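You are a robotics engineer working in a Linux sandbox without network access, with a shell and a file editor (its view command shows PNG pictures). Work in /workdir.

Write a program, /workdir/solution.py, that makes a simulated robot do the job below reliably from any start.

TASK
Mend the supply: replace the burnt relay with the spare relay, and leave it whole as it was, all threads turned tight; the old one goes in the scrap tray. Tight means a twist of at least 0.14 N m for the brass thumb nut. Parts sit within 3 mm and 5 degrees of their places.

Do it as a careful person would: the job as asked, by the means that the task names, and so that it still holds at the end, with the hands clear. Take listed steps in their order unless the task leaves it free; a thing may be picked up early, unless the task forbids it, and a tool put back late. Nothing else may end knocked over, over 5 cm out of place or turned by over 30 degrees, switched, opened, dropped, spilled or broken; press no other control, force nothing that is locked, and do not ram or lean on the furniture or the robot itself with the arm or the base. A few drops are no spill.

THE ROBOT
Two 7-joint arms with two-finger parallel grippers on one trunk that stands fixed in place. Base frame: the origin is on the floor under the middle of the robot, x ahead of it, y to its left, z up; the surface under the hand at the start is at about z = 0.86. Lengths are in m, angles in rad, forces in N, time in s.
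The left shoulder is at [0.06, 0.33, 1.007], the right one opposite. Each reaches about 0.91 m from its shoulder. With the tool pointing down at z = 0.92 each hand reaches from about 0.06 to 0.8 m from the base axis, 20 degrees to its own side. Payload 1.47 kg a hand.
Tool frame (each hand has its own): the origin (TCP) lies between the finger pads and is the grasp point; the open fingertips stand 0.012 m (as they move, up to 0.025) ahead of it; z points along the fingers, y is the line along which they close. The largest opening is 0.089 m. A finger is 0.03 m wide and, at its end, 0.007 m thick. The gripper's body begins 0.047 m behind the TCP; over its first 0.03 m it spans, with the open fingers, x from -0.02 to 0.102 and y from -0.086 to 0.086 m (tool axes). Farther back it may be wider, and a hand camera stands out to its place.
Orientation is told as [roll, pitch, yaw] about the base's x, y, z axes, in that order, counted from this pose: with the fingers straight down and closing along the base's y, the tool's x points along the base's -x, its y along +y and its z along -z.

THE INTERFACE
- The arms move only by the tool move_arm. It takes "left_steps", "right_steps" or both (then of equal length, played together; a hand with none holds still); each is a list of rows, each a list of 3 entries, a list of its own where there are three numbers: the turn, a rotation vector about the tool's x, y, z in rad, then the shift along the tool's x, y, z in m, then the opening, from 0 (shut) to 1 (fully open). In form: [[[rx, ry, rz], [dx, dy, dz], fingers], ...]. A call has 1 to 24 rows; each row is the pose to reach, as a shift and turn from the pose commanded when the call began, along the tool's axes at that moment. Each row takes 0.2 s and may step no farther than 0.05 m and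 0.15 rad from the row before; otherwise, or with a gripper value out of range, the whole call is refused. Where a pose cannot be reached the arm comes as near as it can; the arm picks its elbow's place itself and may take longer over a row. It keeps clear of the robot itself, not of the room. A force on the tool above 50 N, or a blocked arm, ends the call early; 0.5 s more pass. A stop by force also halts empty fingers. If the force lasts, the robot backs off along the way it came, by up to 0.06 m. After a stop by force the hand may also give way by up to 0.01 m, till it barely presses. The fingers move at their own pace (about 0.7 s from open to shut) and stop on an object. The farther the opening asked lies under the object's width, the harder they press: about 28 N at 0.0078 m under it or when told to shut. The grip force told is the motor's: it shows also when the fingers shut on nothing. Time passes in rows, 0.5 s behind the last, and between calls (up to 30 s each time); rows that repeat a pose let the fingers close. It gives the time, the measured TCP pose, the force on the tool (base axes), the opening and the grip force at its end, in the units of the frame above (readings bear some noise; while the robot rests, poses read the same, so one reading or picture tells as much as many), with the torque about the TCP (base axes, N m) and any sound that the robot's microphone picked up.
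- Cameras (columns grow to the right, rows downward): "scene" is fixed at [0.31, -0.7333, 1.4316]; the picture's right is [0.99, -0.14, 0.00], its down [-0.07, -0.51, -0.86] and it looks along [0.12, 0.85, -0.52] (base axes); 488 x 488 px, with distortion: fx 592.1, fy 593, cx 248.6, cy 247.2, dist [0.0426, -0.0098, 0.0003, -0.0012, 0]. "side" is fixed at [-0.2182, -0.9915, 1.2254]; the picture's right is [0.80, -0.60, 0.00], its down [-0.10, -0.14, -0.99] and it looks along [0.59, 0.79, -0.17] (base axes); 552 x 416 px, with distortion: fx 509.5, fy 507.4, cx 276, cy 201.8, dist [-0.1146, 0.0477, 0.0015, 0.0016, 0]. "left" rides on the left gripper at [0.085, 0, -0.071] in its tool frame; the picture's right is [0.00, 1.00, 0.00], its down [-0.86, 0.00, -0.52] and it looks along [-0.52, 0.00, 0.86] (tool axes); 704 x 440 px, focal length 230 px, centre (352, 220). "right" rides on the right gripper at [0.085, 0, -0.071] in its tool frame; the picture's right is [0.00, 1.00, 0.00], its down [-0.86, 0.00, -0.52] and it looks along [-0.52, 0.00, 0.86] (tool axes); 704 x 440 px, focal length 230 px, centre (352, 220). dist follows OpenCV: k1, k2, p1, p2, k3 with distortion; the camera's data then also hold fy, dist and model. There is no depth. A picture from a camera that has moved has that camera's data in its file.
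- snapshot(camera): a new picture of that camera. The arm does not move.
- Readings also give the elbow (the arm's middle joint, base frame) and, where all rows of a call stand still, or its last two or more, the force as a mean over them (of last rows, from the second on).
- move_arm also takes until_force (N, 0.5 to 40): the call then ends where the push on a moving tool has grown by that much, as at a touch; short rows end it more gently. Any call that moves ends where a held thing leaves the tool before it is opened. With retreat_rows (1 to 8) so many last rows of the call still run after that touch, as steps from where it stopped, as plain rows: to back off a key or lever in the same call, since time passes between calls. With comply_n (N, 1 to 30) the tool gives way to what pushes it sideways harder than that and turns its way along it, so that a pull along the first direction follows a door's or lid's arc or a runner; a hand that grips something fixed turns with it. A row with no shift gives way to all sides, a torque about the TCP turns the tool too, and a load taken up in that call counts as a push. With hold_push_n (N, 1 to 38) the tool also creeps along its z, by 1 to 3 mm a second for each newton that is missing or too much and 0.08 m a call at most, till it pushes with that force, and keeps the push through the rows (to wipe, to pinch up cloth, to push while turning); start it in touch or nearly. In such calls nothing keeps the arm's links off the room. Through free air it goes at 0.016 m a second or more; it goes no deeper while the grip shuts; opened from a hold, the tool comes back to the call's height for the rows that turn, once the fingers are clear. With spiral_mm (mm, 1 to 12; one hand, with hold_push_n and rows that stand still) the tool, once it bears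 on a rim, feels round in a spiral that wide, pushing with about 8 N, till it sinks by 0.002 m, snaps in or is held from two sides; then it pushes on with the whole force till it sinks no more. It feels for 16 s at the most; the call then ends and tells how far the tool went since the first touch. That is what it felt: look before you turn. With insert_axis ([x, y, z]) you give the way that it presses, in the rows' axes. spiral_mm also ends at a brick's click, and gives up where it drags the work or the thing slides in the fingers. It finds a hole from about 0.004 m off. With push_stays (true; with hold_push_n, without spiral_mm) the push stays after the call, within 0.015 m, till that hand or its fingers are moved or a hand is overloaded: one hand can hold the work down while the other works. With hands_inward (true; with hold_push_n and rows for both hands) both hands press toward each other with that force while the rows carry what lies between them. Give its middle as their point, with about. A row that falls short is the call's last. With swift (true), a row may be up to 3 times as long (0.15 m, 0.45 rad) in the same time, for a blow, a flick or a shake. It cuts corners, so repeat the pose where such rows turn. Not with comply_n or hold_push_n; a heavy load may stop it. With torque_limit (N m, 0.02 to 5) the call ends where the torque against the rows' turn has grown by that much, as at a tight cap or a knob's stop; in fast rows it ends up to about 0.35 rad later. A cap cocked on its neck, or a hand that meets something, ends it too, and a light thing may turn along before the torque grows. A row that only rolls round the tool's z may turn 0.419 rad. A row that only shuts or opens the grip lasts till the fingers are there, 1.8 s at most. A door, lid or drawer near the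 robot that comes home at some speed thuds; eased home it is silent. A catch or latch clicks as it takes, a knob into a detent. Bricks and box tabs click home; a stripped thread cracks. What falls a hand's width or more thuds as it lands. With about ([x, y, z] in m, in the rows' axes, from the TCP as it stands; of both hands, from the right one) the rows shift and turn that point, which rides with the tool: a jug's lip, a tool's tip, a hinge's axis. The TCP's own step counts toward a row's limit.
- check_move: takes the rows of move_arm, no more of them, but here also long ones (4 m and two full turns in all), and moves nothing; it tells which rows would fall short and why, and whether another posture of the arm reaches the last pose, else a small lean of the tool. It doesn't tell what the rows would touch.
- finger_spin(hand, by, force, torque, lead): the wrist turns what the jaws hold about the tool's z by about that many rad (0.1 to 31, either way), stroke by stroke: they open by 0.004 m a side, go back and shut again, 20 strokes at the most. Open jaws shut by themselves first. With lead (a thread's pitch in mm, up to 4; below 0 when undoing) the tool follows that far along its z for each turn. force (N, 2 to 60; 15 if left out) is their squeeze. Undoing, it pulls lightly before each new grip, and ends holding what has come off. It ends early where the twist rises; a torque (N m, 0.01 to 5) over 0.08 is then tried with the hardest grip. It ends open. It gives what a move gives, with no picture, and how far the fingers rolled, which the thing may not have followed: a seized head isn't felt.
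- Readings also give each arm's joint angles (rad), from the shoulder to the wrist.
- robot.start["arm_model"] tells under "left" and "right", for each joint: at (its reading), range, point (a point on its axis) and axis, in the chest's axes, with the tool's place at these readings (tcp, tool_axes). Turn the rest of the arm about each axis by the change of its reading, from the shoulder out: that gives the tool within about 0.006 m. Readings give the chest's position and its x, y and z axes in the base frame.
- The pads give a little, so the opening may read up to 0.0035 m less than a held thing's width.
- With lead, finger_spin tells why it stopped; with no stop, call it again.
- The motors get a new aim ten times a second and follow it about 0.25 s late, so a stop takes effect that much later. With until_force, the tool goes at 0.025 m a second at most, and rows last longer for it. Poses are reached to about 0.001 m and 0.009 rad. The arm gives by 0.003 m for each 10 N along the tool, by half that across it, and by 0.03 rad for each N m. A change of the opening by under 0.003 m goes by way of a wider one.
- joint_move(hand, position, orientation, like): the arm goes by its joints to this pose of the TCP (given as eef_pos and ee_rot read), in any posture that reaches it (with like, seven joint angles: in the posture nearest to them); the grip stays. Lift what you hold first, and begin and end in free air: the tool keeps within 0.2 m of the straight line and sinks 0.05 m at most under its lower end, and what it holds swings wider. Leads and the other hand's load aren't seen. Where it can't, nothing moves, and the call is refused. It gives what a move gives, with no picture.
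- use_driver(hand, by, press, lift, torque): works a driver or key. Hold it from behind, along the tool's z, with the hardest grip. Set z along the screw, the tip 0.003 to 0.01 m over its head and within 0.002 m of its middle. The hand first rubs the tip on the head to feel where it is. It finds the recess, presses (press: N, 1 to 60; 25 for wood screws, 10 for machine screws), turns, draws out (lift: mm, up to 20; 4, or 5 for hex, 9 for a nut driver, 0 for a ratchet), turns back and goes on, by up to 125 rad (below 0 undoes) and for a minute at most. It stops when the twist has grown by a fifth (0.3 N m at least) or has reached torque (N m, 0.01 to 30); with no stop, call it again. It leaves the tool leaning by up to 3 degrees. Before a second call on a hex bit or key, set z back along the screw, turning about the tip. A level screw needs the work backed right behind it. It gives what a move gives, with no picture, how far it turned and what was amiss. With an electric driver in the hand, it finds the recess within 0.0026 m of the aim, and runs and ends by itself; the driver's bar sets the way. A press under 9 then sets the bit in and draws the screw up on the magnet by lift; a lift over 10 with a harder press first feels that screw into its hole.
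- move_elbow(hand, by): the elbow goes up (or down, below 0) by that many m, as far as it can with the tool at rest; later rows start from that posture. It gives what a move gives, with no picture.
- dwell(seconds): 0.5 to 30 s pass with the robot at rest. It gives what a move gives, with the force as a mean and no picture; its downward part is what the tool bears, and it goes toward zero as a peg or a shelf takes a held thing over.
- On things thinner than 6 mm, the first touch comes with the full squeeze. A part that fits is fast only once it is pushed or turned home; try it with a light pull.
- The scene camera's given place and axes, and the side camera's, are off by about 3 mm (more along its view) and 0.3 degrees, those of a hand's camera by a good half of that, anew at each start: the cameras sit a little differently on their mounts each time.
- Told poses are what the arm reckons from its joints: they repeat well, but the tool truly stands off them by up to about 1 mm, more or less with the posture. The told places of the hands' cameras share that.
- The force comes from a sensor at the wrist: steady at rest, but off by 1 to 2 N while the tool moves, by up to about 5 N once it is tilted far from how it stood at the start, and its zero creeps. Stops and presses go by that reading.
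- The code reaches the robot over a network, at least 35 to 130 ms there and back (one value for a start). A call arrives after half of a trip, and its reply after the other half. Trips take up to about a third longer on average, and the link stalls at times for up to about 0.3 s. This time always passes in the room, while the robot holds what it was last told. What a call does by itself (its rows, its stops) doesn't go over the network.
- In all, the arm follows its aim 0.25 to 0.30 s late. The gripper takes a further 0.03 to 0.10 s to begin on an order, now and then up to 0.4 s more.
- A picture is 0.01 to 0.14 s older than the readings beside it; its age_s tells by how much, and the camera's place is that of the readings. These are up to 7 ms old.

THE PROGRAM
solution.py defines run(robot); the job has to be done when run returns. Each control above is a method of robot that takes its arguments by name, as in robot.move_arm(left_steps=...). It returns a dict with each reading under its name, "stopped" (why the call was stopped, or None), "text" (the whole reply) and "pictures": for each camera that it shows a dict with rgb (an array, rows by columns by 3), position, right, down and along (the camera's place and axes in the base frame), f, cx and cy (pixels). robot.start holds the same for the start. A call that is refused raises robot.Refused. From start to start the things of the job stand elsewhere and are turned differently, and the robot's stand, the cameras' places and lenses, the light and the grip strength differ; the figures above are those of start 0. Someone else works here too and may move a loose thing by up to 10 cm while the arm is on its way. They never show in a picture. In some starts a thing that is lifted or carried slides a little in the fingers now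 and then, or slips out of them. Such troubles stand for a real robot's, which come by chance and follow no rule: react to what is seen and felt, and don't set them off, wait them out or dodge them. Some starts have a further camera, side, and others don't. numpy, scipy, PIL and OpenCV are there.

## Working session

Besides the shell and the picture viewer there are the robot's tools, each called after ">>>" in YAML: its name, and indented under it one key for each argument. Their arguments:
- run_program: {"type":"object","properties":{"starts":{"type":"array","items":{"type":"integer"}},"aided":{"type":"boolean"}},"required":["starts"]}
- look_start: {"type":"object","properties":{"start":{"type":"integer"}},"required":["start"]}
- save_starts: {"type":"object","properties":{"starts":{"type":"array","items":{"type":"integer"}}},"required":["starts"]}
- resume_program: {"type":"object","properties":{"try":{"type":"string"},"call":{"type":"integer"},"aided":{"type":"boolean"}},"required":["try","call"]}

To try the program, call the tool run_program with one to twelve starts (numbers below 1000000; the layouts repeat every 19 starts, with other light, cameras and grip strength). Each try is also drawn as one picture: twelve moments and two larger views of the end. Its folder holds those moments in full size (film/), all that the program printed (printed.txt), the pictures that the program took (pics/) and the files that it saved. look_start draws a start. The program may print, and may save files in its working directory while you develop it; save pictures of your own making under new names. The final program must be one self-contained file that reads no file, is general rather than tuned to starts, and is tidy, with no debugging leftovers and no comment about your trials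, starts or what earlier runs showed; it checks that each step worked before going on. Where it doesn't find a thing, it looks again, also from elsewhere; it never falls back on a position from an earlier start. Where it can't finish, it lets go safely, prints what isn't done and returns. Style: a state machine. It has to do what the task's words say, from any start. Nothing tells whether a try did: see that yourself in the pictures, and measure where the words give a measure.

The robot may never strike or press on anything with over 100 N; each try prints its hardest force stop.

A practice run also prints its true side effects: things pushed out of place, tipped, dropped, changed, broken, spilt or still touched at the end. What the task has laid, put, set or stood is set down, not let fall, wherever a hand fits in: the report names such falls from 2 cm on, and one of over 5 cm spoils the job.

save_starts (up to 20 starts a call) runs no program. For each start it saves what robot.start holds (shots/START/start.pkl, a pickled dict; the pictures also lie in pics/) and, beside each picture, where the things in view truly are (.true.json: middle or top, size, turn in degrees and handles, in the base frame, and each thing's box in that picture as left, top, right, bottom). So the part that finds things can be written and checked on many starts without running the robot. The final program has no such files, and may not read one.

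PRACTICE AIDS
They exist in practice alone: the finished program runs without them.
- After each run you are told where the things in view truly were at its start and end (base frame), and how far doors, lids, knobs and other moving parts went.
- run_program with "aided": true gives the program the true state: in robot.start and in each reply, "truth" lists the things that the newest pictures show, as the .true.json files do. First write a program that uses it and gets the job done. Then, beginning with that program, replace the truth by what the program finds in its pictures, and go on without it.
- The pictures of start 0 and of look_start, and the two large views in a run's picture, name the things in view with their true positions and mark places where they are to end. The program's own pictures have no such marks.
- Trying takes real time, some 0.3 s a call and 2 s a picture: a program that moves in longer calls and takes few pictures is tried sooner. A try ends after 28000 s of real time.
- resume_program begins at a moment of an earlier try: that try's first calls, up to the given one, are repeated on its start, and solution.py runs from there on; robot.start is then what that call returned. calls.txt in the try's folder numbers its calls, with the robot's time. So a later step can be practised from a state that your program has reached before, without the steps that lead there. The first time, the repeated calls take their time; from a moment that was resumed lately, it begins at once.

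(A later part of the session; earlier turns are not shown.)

```bash
cd /workdir && cat src/e_arm.py src/f_parts.py
```

```text
# ----------------------------------------------------------------------- arms

HOVER = 0.985           # the height of the TCP at which an empty hand clears all on the bench
HEADROOM = 0.953        # and the height at which what it carries does
FULL_STRETCH = 0.643    # from shoulder to wrist
EASY_STRETCH = 0.630
LEAST_STRETCH = 0.215
FULL_TWIST = 2.9        # of the wrist, counted from where the camera is on the far side
UPPER_ARM, FOREARM, WRIST_DROP, WRIST_OFFSET = 0.2977, 0.3512, 0.247, 0.076


def drawn_up(tool, height):
    """The tool's pose so much higher, on a way that runs edgeways with its pads."""
    way = UP - tool[2, 1] * tool[:3, 1]
    return shifted(tool, *way * height / way[2])


class Setback(Exception):
    """A step did not work out."""


class Arm:
    """One arm with its gripper and its camera."""

    def __init__(self, robot, name, readings):
        self.robot, self.name, self.readings = robot, name, readings
        self.shoulder = SHOULDER[name]
        self.opening = FULL_OPENING     # as ordered
        self.mount = None               # the camera's true place against its told one
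        self.load = None                # the part in the fingers
        self.grasp = None               # the tool's pose in that part's frame
        self.parked = False

    @property
    def tool(self):
        turn = Rotation.from_euler("xyz", self.readings[f"{self.name}_ee_rot"]).as_rotvec()
        return pose(self.readings[f"{self.name}_eef_pos"], turn) @ DOWN

    @property
    def width(self):
        return self.readings[f"{self.name}_gripper_width"]

    @property
    def push(self):
        """The upward force on the tool."""
        return self.readings[f"{self.name}_ft_force"][2]

    @property
    def twisting(self):
        """The twist on the tool, counter-clockwise as seen from above."""
        return self.readings[f"{self.name}_moment"][2]

    @property
    def held(self):
        """The pose of the part in the fingers."""
        return self.tool @ inverse(self.grasp)

    @property
    def cruise(self):
        """The height at which the hand clears all on the bench with what it holds."""
        hanging = self.tool[2, 3] - self.load.kind.shape.bottom(self.held) if self.load else 0.0
        return max(HOVER, HEADROOM + hanging)

    def call(self, control, **arguments):
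        try:
            reply = getattr(self.robot, control)(**arguments)
        except self.robot.Refused as refusal:
            raise Setback(f"{control} was refused: {refusal}") from refusal
        self.readings.update(reply)
        if self.load and self.width < self.load.width(self.grasp) - 0.005:
            part = self.unload(Status.LOST)
            self.rest()
            self.set_fingers(0.035)
            raise Setback(f"the {part.name} slipped out of the fingers")
        return reply

    def take(self, part, where):
        """Note that a part at this pose is in the hand.  The pads have brought it to their middle."""
        held = inverse(self.tool) @ where
        self.grasp = inverse(shifted(held, y=-carry(held, part.kind.shape.centre)[1]))
        self.load, part.status = part, Status.HELD

    def unload(self, status):
        """Note that the held part leaves the hand where it is now, and return it."""
        part = self.load
        part.pose, part.status = self.held, status
        self.load = self.grasp = None
        return part

    # What the arm can reach.

    def azimuth(self, tool):
        return math.atan2(tool[1, 3] - self.shoulder[1], tool[0, 3] - self.shoulder[0])

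    def twist(self, tool):
        return wrap(yaw_of(tool) - self.azimuth(tool) - math.pi)

    def with_twist(self, position, twist):
        """The pose of the tool that points down at this place, with the wrist so turned."""
        return level(*position, twist + self.azimuth(pose(position)) + math.pi) @ DOWN

    def wrist(self, tool):
        along = tool[:3, 2]
        flange = tool[:3, 3] - WRIST_DROP * along - self.shoulder
        outward = flange - (flange @ along) * along
        return flange - WRIST_OFFSET * outward / np.linalg.norm(outward)

    def stretch(self, tool):
        return float(np.linalg.norm(self.wrist(tool)))

    def strain(self, tool):
        """How unwelcome it is to work at this pose; infinite where it cannot be done."""
        stretch = max(self.stretch(tool), self.stretch(at_height(tool, HOVER)))
        crowding = tool[1, 3] * -np.sign(self.shoulder[1])      # on the other arm's side
        if (not LEAST_STRETCH < stretch < FULL_STRETCH or abs(self.twist(tool)) > FULL_TWIST
                or crowding > 0.21 or tool[2, 2] > 0):
            return math.inf
        return max(0.0, stretch - EASY_STRETCH) * 200

    def within_reach(self, tool):
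        """The pose, drawn in toward the shoulder as far as it has to be."""
        while self.stretch(tool) > FULL_STRETCH:
            tool = shifted(tool, *-0.002 * heading(self.azimuth(tool)))
        return tool

    def posture(self, tool):
        """Joint angles with the elbow upright, which keeps it off the wall and the other arm."""
        wrist = self.wrist(tool)
        span = min(np.linalg.norm(wrist), 0.648)
        bend = math.acos((UPPER_ARM ** 2 + FOREARM ** 2 - span ** 2) / (2 * UPPER_ARM * FOREARM))
        lift = math.acos((UPPER_ARM ** 2 + span ** 2 - FOREARM ** 2) / (2 * UPPER_ARM * span))
        second = math.atan2(math.hypot(*wrist[:2]), wrist[2]) - lift - 0.177
        fourth = math.pi + 0.4 - bend
        azimuth = self.azimuth(tool)
        sixth = math.pi - second - fourth + math.asin(tool[:2, 2] @ heading(azimuth))
        last = self.twist(tool) * (1 if self.name == "left" else -1)
        return [-azimuth, second, 0.0, fourth, 0.0, sixth, last]

    # Moving.

    def play(self, steps, **options):
        """Run poses, each told in the frame of the tool as it stands."""
        rows = [[turn_of(step).tolist(), step[:3, 3].tolist(), self.opening / FULL_OPENING]
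                for step in steps]
        self.parked = False
        return self.call("move_arm", **{f"{self.name}_steps": rows}, **options)

    def move(self, target, step=0.03, **options):
        """Go straight to a nearby pose."""
        change = inverse(self.tool) @ target
        shift, turn = change[:3, 3], turn_of(change)
        count = max(1, math.ceil(np.linalg.norm(shift) / step), math.ceil(np.linalg.norm(turn) / 0.12))
        count = min(count, 24)
        return self.play([pose(shift * k / count, turn * k / count)
                          for k in range(1, count + 1)], **options)

    def rise(self, height, step=0.03, **options):
        """Go up or down by so much, and leave the aim otherwise as it is."""
        return self.move(shifted(self.tool, z=height), step, **options)

    def feel_down(self, depth, force=3.0):
        """Sink gently by this depth at the most; true if something was touched."""
        return self.rise(-depth, 0.0015, until_force=force)["stopped"] is not None

    def feel_round(self, force, millimetres):
        """Feel for a hole in a spiral and press home with this force; true if one was found."""
        reply = self.play([np.eye(4)] * 2, hold_push_n=force, spiral_mm=millimetres)
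        return "it sank" in reply["text"]

    def is_caught(self, way):
        """Whether the held part is stopped on both sides when it is moved a little along a way."""
        middle = self.tool
        stops = [self.move(shifted(middle, *side * 0.003 * way), 0.0005, until_force=3.0)["stopped"]
                 for side in (1, -1)]
        self.move(middle)
        return all(stops)

    def ease_to(self, target, tolerance=0.0004):
        """Come down onto a pose in short steps, each of which mends what is left of the error."""
        for height in (0.004, 0.002, 0.0, 0.0, 0.0):
            self.move(drawn_up(target, height), 0.015)
            turned = abs(wrap(yaw_of(self.tool) - yaw_of(target)))
            if height == 0 and apart(self.tool, target) < tolerance and turned < 10 * tolerance:
                break

    def withdraw(self):
        height = self.cruise - self.tool[2, 3]
        if height > 0.004:
            above = shifted(self.tool, z=height) if self.load else drawn_up(self.tool, height)
            self.move(self.within_reach(above))

    def hover(self, target):
        """Go to the place over a pose, or as near to it as the arm reaches."""
        self.travel(self.within_reach(at_height(target, self.cruise)))

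    def travel(self, target):
        """Go to a pose at or above the cruising height, by legs short enough to be straight."""
        self.withdraw()
        start = self.tool
        twists = (np.clip(self.twist(start), -3.0, 3.0), np.clip(self.twist(target), -3.0, 3.0))
        distance = np.linalg.norm(target[:3, 3] - start[:3, 3])
        if distance < 0.04 and abs(twists[1] - twists[0]) < 0.3:
            self.move(target)
        else:
            legs = max(1, math.ceil(distance / 0.15))
            for share in np.arange(1, legs + 1) / legs:
                position = start[:3, 3] + share * (target[:3, 3] - start[:3, 3])
                via = self.with_twist(position, twists[0] + share * (twists[1] - twists[0]))
                self._swing(target if share == 1 else self.within_reach(via))
        if np.linalg.norm(self.tool[:3, 3] - target[:3, 3]) > 0.01:
            raise Setback(f"the {self.name} hand did not get where it was sent")

    def _swing(self, target):
        self.parked = False
        angles = Rotation.from_matrix((target @ DOWN)[:3, :3]).as_euler("xyz")
        self.call("joint_move", hand=self.name, position=target[:3, 3].tolist(),
                  orientation=angles.tolist(), like=self.posture(target))

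    def park(self):
        """Hold the hand high on its own side, looking at the bench."""
        if not self.parked:
            side = np.sign(self.shoulder[1])
            self.travel(self.with_twist((0.40, 0.34 * side, 1.27), 2.4 * side))
            self.parked = True

    def roll(self, angle, lead=0.0, **options):
        """Turn about the tool's axis, clockwise as seen from above, and advance along it."""
        count = max(1, math.ceil(abs(angle) / 0.41))
        return self.play([pose((0, 0, lead * k / count), (0, 0, angle * k / count))
                          for k in range(1, count + 1)], **options)

    def set_fingers(self, opening):
        self.opening = min(opening, FULL_OPENING)
        self.play([np.eye(4)])

    def rest(self):
        self.call("dwell", seconds=0.5)

    # Looking.

    def view(self, picture):
        return View(picture, self.mount, self.width, self.tool)

    def look(self):
        if not self.parked:
            self.rest()
        return self.view(self.call("snapshot", camera=self.name)["pictures"][self.name])


# ---------------------------------------------------------------------- parts

class Status(Enum):
    FITTED = auto()     # at its place in the supply
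    HELD = auto()
    LOOSE = auto()      # lying at a known place
    LOST = auto()       # fallen or moved, and not yet found again
    SCRAPPED = auto()


def open_box(size, wall, floor):
    length, width, height = size
    return ([block((length, width, floor))]
            + [block((wall, width, height), x=side * (length - wall) / 2) for side in (-1, 1)]
            + [block((length, wall, height), y=side * (width - wall) / 2) for side in (-1, 1)])


# What the hand has to keep clear of in and on the case.
CASE_BLOCKS = (
    open_box(CASE, WALL, 0.007)
    + [block((0.022, 0.018, CASE[2]), side * 0.088) for side in (-1, 1)]            # lugs
    + [block((0.005, 0.005, STUD_TOP), side * STUD_X) for side in (-1, 1)]
    + [block((0.04, 0.014, 0.04), side * 0.05, -side * 0.067) for side in (-1, 1)]  # terminals
    + [block((0.062, 0.060, 0.050), -0.047, 0.018),                                 # transformer
       block((0.042, 0.020, 0.042), -0.044, -0.037),                                # capacitors
       block((0.025, 0.032, SOCKET[2] + PINS), SOCKET[0])])

PAD_WIDTH = 0.030
FINGER_ROOM = 0.014     # how much wider than a part the fingers open
TIPPING_LEAN = 1.1      # of the hand that takes a part in order to turn it up


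def hand_points(opening):
    """Points all over the low parts of the gripper and its camera, in the tool's frame."""
    tip = fingertip_lead(opening)
    finger = [(x, opening / 2 + share * (0.007 + max(0.0, 0.25 * back - 0.002)), tip - back)
              for x in np.linspace(-0.5, 0.5, 5) * PAD_WIDTH for share in (0, 1)
              for back in np.arange(0, 0.07, 0.006)]
    body = [(x, y, -0.047) for x in (-0.02, 0.0, 0.02) for y in np.arange(0, 0.076, 0.0125)]
    body += [(x, y, -0.047) for x in np.arange(0.042, 0.103, 0.015) for y in (0.0, 0.015, 0.03)]
    wrist = [(0.045 * x, 0.045 * abs(y), z) for x, y in circle(1, 8) for z in (-0.1, -0.15, -0.2)]
    half = np.array(finger + body + wrist)
    return np.vstack([half, half * (1, -1, 1)])


# How the hand may stand to a part: its lean, and its shift across the pads.
STANCES = ([(lean, 0.0) for lean in (0.0, -0.2, 0.2, -0.35, 0.35, -0.5, 0.5)]
           + [(0.0, -0.009), (0.0, 0.009)])


class Part:
    """A thing to be handled.  seat is its place in the supply's frame, where it has one."""

    SIDES = 4           # from which it can be gripped
    GRIP = 0.0          # the height of the TCP in the part's frame when it is held squarely
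    SEAT_PLAY = 0.002   # how high over its seat it may be, and still count as being there

    def __init__(self, name, kind, blocks, status, seat=None):
        self.name, self.kind, self.blocks, self.status, self.seat = name, kind, blocks, status, seat
        self.finder = kind      # for when it may lie any way up
        self.size = np.ptp(np.vstack(blocks), axis=0)
        cells = Grid(-self.size[:2] / 2, self.size[:2] / 2 + 1e-6, self.size[0] / 10).points
        self.footprint = np.insert(cells.reshape(-1, 2), 2, 0.0, axis=1)
        self.pose = None
        self.just_found = False
        self.blocked = []       # the tool's poses that could not be reached at it

    @property
    def centre(self):
        return carry(self.pose, self.kind.shape.centre)

    @property
    def quarters(self):
        """By how many quarter turns it is tipped over."""
        return round(2 * math.acos(np.clip(self.pose[2, 2], -1, 1)) / math.pi)

    @property
    def bottom(self):
        return self.kind.shape.bottom(self.pose)

    def lying(self, where):
        """A copy at another pose, to plan with."""
        part = copy.copy(self)
        part.pose = where
        return part

    def width(self, grasp):
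        """Between the pads; the last block is the one that is gripped."""
        return np.ptp(self.blocks[-1], axis=0)[np.argmax(np.abs(grasp[:3, 1]))]

    def is_square(self, grasp):
        """Whether a grasp is good enough to fit the part with."""
        return grasp[2, 2] < -0.995 and math.dist(grasp[:3, 3], (0, 0, self.GRIP)) < 0.005

    def from_above(self, stances):
        """Grasps all round the part's top, which lean about the middle of the pads."""
        pads = pose((0, 0, 0.012))
        return [level(0, 0, self.GRIP, 2 * math.pi * k / self.SIDES) @ DOWN
                @ pads @ pose((shift, 0, 0), (0, lean, 0)) @ inverse(pads)
                for lean, shift in stances for k in range(self.SIDES)]

    def pinch(self, closing, lean, shift=0.0):
        """A grasp on the part as it lies, with the lower corner of the pads just off the ground."""
        along = closing * closing[2] - UP
        along /= np.linalg.norm(along)
        tool = np.eye(4)
        tool[:3, :3] = np.column_stack([np.cross(closing, along), closing, along])
        tool = tool @ pose(turn=(0, lean, 0))
        across = tool[:3, 0] * (1 if tool[2, 0] >= 0 else -1)
        corner = self.centre - across * PAD_WIDTH * max(0.0, 0.5 - abs(lean) / 1.6)
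        corner[2] = max(self.centre[2] - 0.012, self.bottom + 0.002 + 0.02 * abs(closing[2]))
        tool[:3, 3] = corner + across * PAD_WIDTH / 2 - tool[:3, 2] * fingertip_lead(0.022)
        return inverse(self.pose) @ tool @ pose((shift, 0, 0))

    def pinches(self):
        closings = [self.pose[:3, :2] @ way for way in circle(1, self.SIDES)]
        closings += [self.pose[:3, 2], -self.pose[:3, 2]]
        return [self.pinch(closing, *stance)
                for closing in closings if abs(closing[2]) < 0.6 for stance in STANCES]

    def tipping(self, azimuth):
        """The grasp for a quarter turn away from an arm at this azimuth, and where the part ends."""
        rightward = np.append(heading(azimuth - math.pi / 2), 0.0)
        closing = max((self.pose[:3, :2] @ way for way in circle(1, self.SIDES)), key=rightward.dot)
        turned = pose(self.centre, -closing * math.pi / 2) @ shifted(self.pose, *-self.centre)
        return self.pinch(closing, TIPPING_LEAN), shifted(turned, z=BENCH - self.lying(turned).bottom)


class Cover(Part):
    SIDES, GRIP = 2, 0.030

    def __init__(self):
        super().__init__("cover", THE_COVER, [block(COVER), block(HANDLE, z=COVER[2])],
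                         Status.FITTED, level(0, 0, CASE[2]))
        self.finder = THE_HANDLE

    @property
    def quarters(self):
        """None to speak of: however it leans, the hand that has its handle rights it."""
        return 0

    def grasps(self):
        return self.from_above(STANCES[:5])


class Relay(Part):
    GRIP = 0.047

    def __init__(self, name, kind, status):
        super().__init__(name, kind, [block(RELAY)], status, level(*SOCKET))

    def grasps(self):
        standing = self.from_above(STANCES) if self.quarters == 0 else []
        return standing + (self.pinches() if self.pose[2, 2] < 0.98 else [])


class Nut(Part):
    SIDES, GRIP, SEAT_PLAY = 16, 0.0275, 0.008

    def __init__(self, side):
        super().__init__("nut", A_NUT, [block((2 * NUT_RADIUS, 2 * NUT_RADIUS, NUT_HEIGHT))],
                         Status.FITTED, level(side * STUD_X, 0, CASE[2] + COVER[2]))
        self.rise = 0.0         # how far up its stud it is
        self.tight = True

    def grasps(self):
        if self.pose[2, 2] < 0.98:
            return self.pinches()
        return self.from_above(STANCES[:1] + STANCES[-2:]) + self.pinches()
```

```bash
cd /workdir && cat src/a_base.py src/b_view.py; cat dev/ed.py; cat dev/wrap.py
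```

```text
"""Replace the burnt relay of a bench supply with the spare one.

The job runs as a state machine over what is known of the parts (see Job).  Each
part is found by fitting a model of its edges to the pictures.  It is looked at
again just before it is gripped or set down, and every step is checked by sight
or touch before the next one begins.
"""
import copy
import math
from collections import Counter, namedtuple
from contextlib import suppress
from enum import Enum, auto
from itertools import combinations, product

import cv2
import numpy as np
from scipy import ndimage
from scipy.optimize import least_squares
from scipy.spatial.transform import Rotation

# ---------------------------------------------------------------------- sizes
# Lengths are in metres.  A part's frame has its origin in the middle of its
# underside, with z up and x along the supply's long side.

BENCH = 0.86                        # height of the bench top
CASE = (0.200, 0.120, 0.064)
WALL = 0.003
COVER = (0.200, 0.120, 0.003)
HANDLE = (0.060, 0.014, 0.020)
STUD_X, STUD_TOP = 0.086, 0.077     # the studs, in the case's frame
SOCKET = (0.036, 0.0, 0.0137)       # a relay that is plugged in, likewise
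RELAY = (0.021, 0.028, 0.0415)      # with its pins
PINS = 0.0065
NUT_RADIUS, NUT_HEIGHT = 0.011, 0.013
COLLAR_RADIUS, COLLAR = 0.0065, 0.004   # the nut's narrow lower end
PITCH = 0.0008
TRAY = (0.130, 0.100, 0.030)
TRAY_FLOOR = 0.004

HANDS = ("right", "left")
SHOULDER = {"right": np.array([0.06, -0.33, 1.007]), "left": np.array([0.06, 0.33, 1.007])}
FULL_OPENING = 0.0888
DOWN = np.diag([-1.0, 1.0, -1.0, 1.0])      # the tool's axes at zero roll, pitch and yaw


# ---------------------------------------------------------------------- poses

def pose(position=(0, 0, 0), turn=(0, 0, 0)):
    """A 4 x 4 pose from a position and a rotation vector."""
    matrix = np.eye(4)
    matrix[:3, :3] = Rotation.from_rotvec(turn).as_matrix()
    matrix[:3, 3] = position
    return matrix


def level(x, y, z, yaw=0.0):
    return pose((x, y, z), (0, 0, yaw))


def shifted(matrix, x=0.0, y=0.0, z=0.0):
    """The pose moved along the base's axes."""
    return pose((x, y, z)) @ matrix


def at_height(matrix, z):
    return shifted(matrix, z=z - matrix[2, 3])


def levelled(matrix, z):
    return level(matrix[0, 3], matrix[1, 3], z, yaw_of(matrix))


def inverse(matrix):
    return np.linalg.inv(matrix)


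def carry(matrix, points):
    """Points of a frame, told in the frame that holds it."""
    return np.asarray(points, float) @ matrix[:3, :3].T + matrix[:3, 3]


def turn_of(matrix):
    return Rotation.from_matrix(matrix[:3, :3]).as_rotvec()


def yaw_of(matrix):
    return math.atan2(-matrix[0, 1], matrix[1, 1])


def tilt_of(matrix):
    return math.acos(min(1.0, abs(matrix[2, 2])))


def heading(angle):
    return np.array([math.cos(angle), math.sin(angle)])


def wrap(angle, period=2 * math.pi):
    return (angle + period / 2) % period - period / 2


def apart(a, b):
    """The level distance between two poses."""
    return float(np.linalg.norm(a[:2, 3] - b[:2, 3]))


def block(size, x=0.0, y=0.0, z=0.0):
    """The low and the high corner of a box that stands at this place."""
    half = np.array([size[0] / 2, size[1] / 2, 0.0])
    return np.array([-half, half + (0, 0, size[2])]) + (x, y, z)


def corners(low, high):
    return np.array([(x, y, z) for x in (low[0], high[0]) for y in (low[1], high[1])
                     for z in (low[2], high[2])])


def entries(points, eye, blocks):
    """Where the lines from points to an eye enter each block, as shares of the way; nan for a miss."""
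    sight = eye - points
    ends = (np.array(blocks)[:, :, None] - points) / np.where(sight == 0, 1e-9, sight)
    enter, leave = ends.min(1).max(2), ends.max(1).min(2)
    return np.where(enter < leave, enter, np.nan)


def fingertip_lead(opening):
    """How far the fingertips stand ahead of the TCP; the fingers swing on links."""
    return math.sqrt(0.055 ** 2 - (opening / 2 - 0.0089) ** 2) - 0.030


# ------------------------------------------------------------------- pictures

class View:
    """A picture with its camera.  Its colours are scaled so that the bench is white."""

    def __init__(self, picture, mount=None, opening=None, tool=None):
        axes = np.column_stack([picture[key] for key in ("right", "down", "along")])
        self.told = pose(picture["position"], Rotation.from_matrix(axes).as_rotvec())
        self.camera = self.told if mount is None else self.told @ mount
        self.focal = np.array([picture["f"], picture.get("fy", picture["f"])])
        self.centre = np.array([picture["cx"], picture["cy"]]) - 0.5
        self.distortion = picture.get("dist")
        self.tool = tool
        self.things = []        # that may hide others, each as a pose and its blocks
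        rgb = np.asarray(picture["rgb"], np.float32) / 255
        self.clear = np.ones(rgb.shape[:2], np.uint8)
        if tool is not None:
            self._mask_gripper(opening)
        self.rgb = cv2.GaussianBlur(rgb / self._bench_colour(rgb), (0, 0), 0.6)
        self.slopes = [cv2.Sobel(self.rgb, cv2.CV_32F, 1 - k, k, scale=0.125) for k in (0, 1)]

    def _mask_gripper(self, opening):
        tip, inner = fingertip_lead(opening), opening / 2
        for side in (-1, 1):
            pad = corners((-0.016, inner - 0.001, tip + 0.001), (0.016, inner + 0.008, tip - 0.04))
            heel = corners((-0.016, inner + 0.005, tip - 0.035), (0.016, inner + 0.017, tip - 0.04))
            joint = corners((-0.018, inner + 0.003, tip - 0.037), (0.018, inner + 0.023, tip - 0.064))
            root = corners((-0.018, 0.012, -0.075), (0.018, 0.056, -0.085))
            for hull in (np.vstack([pad, heel]), np.vstack([joint, root])):
                self.mask(carry(self.tool, hull * (1, side, 1)))
        self.clear[int(0.88 * len(self.clear)):] = 0

    def mask(self, points):
        """Leave out what lies behind the convex body with these corners."""
        outline = cv2.convexHull(np.round(self.project(points)).astype(np.int32))
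        cv2.fillConvexPoly(self.clear, outline, 0)
        cv2.polylines(self.clear, [outline], True, 0, 2)

    def without(self, points):
        """A copy in which such a body is left out."""
        view = copy.copy(self)
        view.clear = self.clear.copy()
        view.mask(points)
        return view

    def among(self, things):
        view = copy.copy(self)
        view.things = things
        return view

    def hides(self, points):
        hidden = np.zeros(len(points), bool)
        for where, blocks in self.things:
            eye, *local = carry(inverse(where), np.vstack([self.camera[:3, 3], points]))
            hidden |= (entries(np.array(local), eye, blocks) > 0).any(0)
        return hidden

    def _bench_colour(self, rgb):
        """The commonest bright colour where the bench should be."""
        x, y = np.meshgrid(np.arange(0.35, 0.75, 0.006), np.arange(-0.5, 0.35, 0.006))
        pixels = self.project(np.stack([x.ravel(), y.ravel(), np.full(x.size, BENCH)], -1))
        pixels = pixels[self.sees(pixels)]
        colours = sample(rgb, pixels) if len(pixels) > 300 else rgb[self.clear > 0]
        brightness = colours.sum(1)
        colours = colours[brightness >= 0.6 * np.percentile(brightness, 85)]
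        return np.maximum(np.median(colours, 0), 0.05).astype(np.float32)

    def project(self, points, camera=None):
        """Pixels of points; those behind the camera come to lie far outside the picture."""
        local = carry(inverse(self.camera if camera is None else camera), points)
        ahead = local[..., 2:] > 1e-3
        plane = np.where(ahead, local[..., :2] / np.where(ahead, local[..., 2:], 1.0), 9.0)
        plane = np.clip(plane, -9.0, 9.0)
        if self.distortion is not None:
            k1, k2, p1, p2, k3 = self.distortion
            x, y = plane[..., 0], plane[..., 1]
            r2 = x * x + y * y
            gain = 1 + r2 * (k1 + r2 * (k2 + r2 * k3))
            bent = np.stack([x * gain + 2 * p1 * x * y + p2 * (r2 + 2 * x * x),
                             y * gain + 2 * p2 * x * y + p1 * (r2 + 2 * y * y)], -1)
            plane = np.where(r2[..., None] < 1.0, bent, 9.0)
        return plane * self.focal + self.centre

    def sees(self, pixels):
        rows, columns = self.clear.shape
        u, v = np.round(pixels[..., 0]).astype(int), np.round(pixels[..., 1]).astype(int)
        inside = (u >= 2) & (u < columns - 2) & (v >= 2) & (v < rows - 2)
        return inside & (self.clear[np.clip(v, 0, rows - 1), np.clip(u, 0, columns - 1)] > 0)

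    def slope(self, pixels, directions):
        """How fast the colour changes at these pixels, in these directions."""
        u, v = np.moveaxis(np.clip(np.round(pixels), 0, np.array(self.clear.shape[::-1]) - 1), -1, 0)
        u, v = u.astype(int), v.astype(int)
        change = sum(self.slopes[k][v, u] * directions[..., k, None] for k in (0, 1))
        return change * self.clear[v, u, None]

    def from_above(self, grid, z):
        """The picture laid onto a level plane, and where on it the picture holds."""
        pixels = self.project(np.dstack([grid.points, np.full(grid.shape, z)])).astype(np.float32)
        return cv2.remap(self.rgb, pixels, None, cv2.INTER_LINEAR), self.sees(pixels)

    def pixel_size(self, point):
        return float(np.linalg.norm(point - self.camera[:3, 3]) / self.focal[0])


class Grid:
    """Square cells over a level rectangle; rows run along x and columns along y."""

    def __init__(self, low, high, step):
        self.low, self.step = np.array(low, float), step
        axes = [np.arange(a, b, step) for a, b in zip(low, high)]
        self.points = np.stack(np.meshgrid(*axes, indexing="ij"), -1)
        self.shape = self.points.shape[:2]

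    def read(self, values, points):
        """The values of the cells at these points, and zero outside the grid."""
        cells = (np.moveaxis(np.asarray(points)[..., :2] - self.low, -1, 0)) / self.step
        return ndimage.map_coordinates(values.astype(np.float32), cells, order=1)


def sample(image, pixels):
    """The colours at any array of pixels, interpolated."""
    where = [pixels[..., 1], pixels[..., 0]]
    return np.stack([ndimage.map_coordinates(image[..., k], where, order=1, mode="nearest")
                     for k in range(image.shape[2])], -1)

def sub(f,a,b,n=1):
    s=open(f).read(); assert s.count(a)>=1,(f,a); open(f,'w').write(s.replace(a,b) if n==0 else s.replace(a,b,n))
def between(f,a,b,new):
    s=open(f).read(); i=s.index(a); j=s.index(b,i) if b else len(s); open(f,'w').write(s[:i]+new+s[j:])
A,B,C,D,E,F,G,H=['/workdir/src/'+n+'.py' for n in 'a_base b_view c_shape d_find e_arm f_parts g_bench h_job'.split()]


# ===== development wrapper (not part of the final program) =====
import sys as _sys, json as _json, traceback as _tb, time as _time, pickle as _pickle
_LOG = None
def _log(*a):
    print(*a, file=_LOG, flush=True)
def _sh(T): return f"[{T[0,3]:.4f} {T[1,3]:.4f} {T[2,3]:.4f} yaw {math.degrees(yaw_of(T)):.2f} tilt {math.degrees(tilt_of(T)):.2f}]"
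class _Proxy:
    def __init__(s, robot):
        s.r = robot; s.start = robot.start; s.Refused = robot.Refused; s.truth = {}; s.n = 0; s.pics = 0; s.clock = 0; s.job = None; s.part = None; s.after = None
        s.note(robot.start)
    def note(s, r):
        seen = {}
        for t in r.get('truth') or []:
            seen.setdefault(t['name'], []).append(t)
        for name, ts in seen.items():
            if name in ('scrap', 'supply leaflet', 'black tool tray'): continue
            now = [(t['centre'], t['yaw'], t['tilt']) for t in ts]
            s.truth[name] = now
    def __getattr__(s, name):
        f = getattr(s.r, name)
        def call(**k):
            try: r = f(**k)
            except s.Refused as e:
                _log('   REFUSED', name, e); raise
            s.n += 1; s.clock = r.get('clock', s.clock); s.note(r)
            h = k.get('hand') or ('left' if 'left_steps' in k or k.get('camera') == 'left' else 'right')
            opt = {a: b for a, b in k.items() if a not in ('left_steps', 'right_steps', 'hand', 'like', 'position', 'orientation')}
            if name == 'move_arm':
                last = k[h + '_steps'][-1]; opt['n'] = len(k[h + '_steps']); opt['rz'] = round(last[0][2], 3); opt['d'] = [round(1000 * x, 1) for x in last[1]]; opt['o'] = round(last[2] * 88.8, 1)
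            if name == 'snapshot':
                s.pics += 1
                _log(f"  {s.n} t={s.clock} SNAP#{s.pics} {k['camera']} truth", {a[:11]: b for a, b in s.truth.items() if any(t['name'] == a for t in r.get('truth') or [])})
            elif name != 'dwell':
                _log(f"  {s.n} t={r['clock']} {name[:5]} {h[0]} {opt} p={r[h+'_eef_pos']} r={r[h+'_ee_rot']} F={r[h+'_ft_force']} M={r[h+'_moment']} w={r[h+'_gripper_width']} g={r[h+'_gripper_force']}" + (f" el={r['left_elbow'][1]}" if h == 'left' else ''))
            for ln in ([] if name == 'snapshot' else r['text'].split('\n')):
                if ln.strip() and not any(ln.startswith(x) for x in ('clock', 'left_', 'right_', 'chest', 'left joints', 'right joints', 'stops so far')): _log('      >', ln[:260])
            if s.clock > 1900: _log('STOPPED BY DEV LIMIT'); raise _Stop
            return s.after(name, k, r) if s.after else r
        return call
def _trace(cls, name, fmt):
    f = getattr(cls, name)
    def g(*a, **k):
        r = f(*a, **k); _log('    ' + fmt(r, *a, **k)); return r
    setattr(cls, name, g)
_KN = {id(v): k for k, v in list(globals().items()) if isinstance(v, Kind)}
_run = run
_RESUME = None
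class _Pk(_pickle.Pickler):
    def persistent_id(s, o):
        if isinstance(o, Kind): return 'g:' + _KN[id(o)]
        if isinstance(o, _Proxy): return 'robot'
        if isinstance(o, View): return 'none'
        if isinstance(o, type) and globals().get(o.__name__) is o and o.__module__ == Job.__module__: return 'g:' + o.__name__
        if isinstance(o, Status): return 's:' + o.name
def _load(blob, proxy):
    import io, base64, zlib
    class U(_pickle.Unpickler):
        def persistent_load(s, i): return proxy if i == 'robot' else None if i == 'none' else Status[i[2:]] if i[0] == 's' else globals()[i[2:]]
    return U(io.BytesIO(zlib.decompress(base64.b64decode(blob)))).load()
def _dump(job, proxy):
    import io, base64, zlib
    f = io.BytesIO(); d = dict(job.__dict__)
    for a in job.arms:
        for k in ('pictures', 'arm_model', 'truth'): a.readings.pop(k, None)
    _Pk(f).dump((d, None, proxy.n, proxy.truth))
    open(f'state_{proxy.n}.txt', 'wb').write(base64.b64encode(zlib.compress(f.getvalue())))
class _Stop(BaseException): pass
_HOOKS = []
def run(robot):
    global _LOG, print
    _LOG = open('log.txt', 'w'); proxy = _Proxy(robot); meta = open('views.jsonl', 'w')
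    _print = print
    def print(*a, file=None, **k):
        _print(*a, file=_LOG, flush=True)
        if file is None: _print(f"t={proxy.clock}", *a)
    _near = Kind.near; depth = [0]
    def near(self, view, where, *a, **k):
        fit = _near(self, view, where, *a, **k)
        if not depth[0]: _log('    near', _KN[id(self)], 'from', _sh(where), '->', f"{_sh(fit.pose)} s={fit.support:.2f} n={fit.seen:.0f} d={1000*fit.doubt:.2f}" if fit else 'NONE')
        return fit
    Kind.near = near
    _any = Kind.anywhere
    def anywhere(self, view, *a):
        depth[0] += 1
        try: return _any(self, view, *a)
        finally: depth[0] -= 1
    Kind.anywhere = anywhere
    _look = Arm.look
    def look(self):
        v = _look(self)
        meta.write(_json.dumps(dict(pic=proxy.pics, call=proxy.n, hand=self.name, width=self.width, tool=self.tool.tolist(), mount=None if self.mount is None else self.mount.tolist(), load=self.load and self.load.name, grasp=None if self.grasp is None else self.grasp.tolist(), truth=proxy.truth, state=proxy.state, part=proxy.part and proxy.part.name, supply=None if proxy.job.supply is None else proxy.job.supply.tolist())) + '\n'); meta.flush()
        return v
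    Arm.look = look
    _trace(Workbench, 'search', lambda r, s, name, *a, **k: f"search {name} -> {_sh(r)}")
    _trace(Workbench, 'locate', lambda r, s, part, *a, **k: f"locate {part.name} -> {_sh(r)} centre {np.round(carry(r, part.kind.shape.centre), 4)} axis {np.round(r[:3, 2], 2)}")
    _trace(Workbench, 'examine', lambda r, s, part, spot: f"examine {part.name} {np.round(spot, 3)} -> " + ('NONE' if r is None else _sh(r)))
    _trace(Kind, 'lying_at', lambda r, s, *a: 'lying_at ' + ('NONE' if r is None else f's={r.support:.2f} n={r.seen:.0f}'))
    _trace(Workbench, 'free_place', lambda r, s, part, *a: f"free_place {part.name} -> {_sh(r)}")
    _trace(Workbench, 'choose_grasp', lambda r, s, part, *a: f"grasp {part.name} {r[0].name} {_sh(r[1])} clear {1000 * s.clearance(part, part.pose @ r[1], part.width(r[1])):.1f}")
    _trace(Workbench, 'look_at_load', lambda r, s, arm, *a: f"load in tool {_sh(inverse(arm.grasp))}")
    _trace(Workbench, 'calibrate', lambda r, s, arm: f"mount {arm.name} {np.round(arm.mount[:3,3]*1000,2)} {np.round(turn_of(arm.mount)*1000,1)}")
    for hook in _HOOKS: hook(proxy)
    for st in State:
        if hasattr(Job, st.name.lower()):
            def mk(f, st):
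                def g(self, part):
                    proxy.state = st.name; proxy.job = self; proxy.part = part; _log(f"=== {st.name} {part and part.name} t={proxy.clock} call {proxy.n}"); _dump(self, proxy); return f(self, part)
                return g
            setattr(Job, st.name.lower(), mk(getattr(Job, st.name.lower()), st))
    if hasattr(Job, 'height_over_seat'): _trace(Job, 'height_over_seat', lambda r, s, part, *a: f"height {part.name} {1000 * r:.2f}")
    try:
        if _RESUME:
            d, name, proxy.n, proxy.truth = _load(_RESUME, proxy); job = Job.__new__(Job); job.__dict__.update(d); proxy.clock = robot.start.get('clock', 0)
            job.run()
        else: _run(proxy)
    except _Stop: pass
    except Exception:
        _log(_tb.format_exc()); _print(_tb.format_exc()[-150:])
    _log('END', proxy.clock, proxy.truth)
    if proxy.job is not None: cv2.imwrite('map.png', (np.clip(proxy.job.map.votes, 0, 5) * 50).astype(np.uint8)[::-1, ::-1])
```

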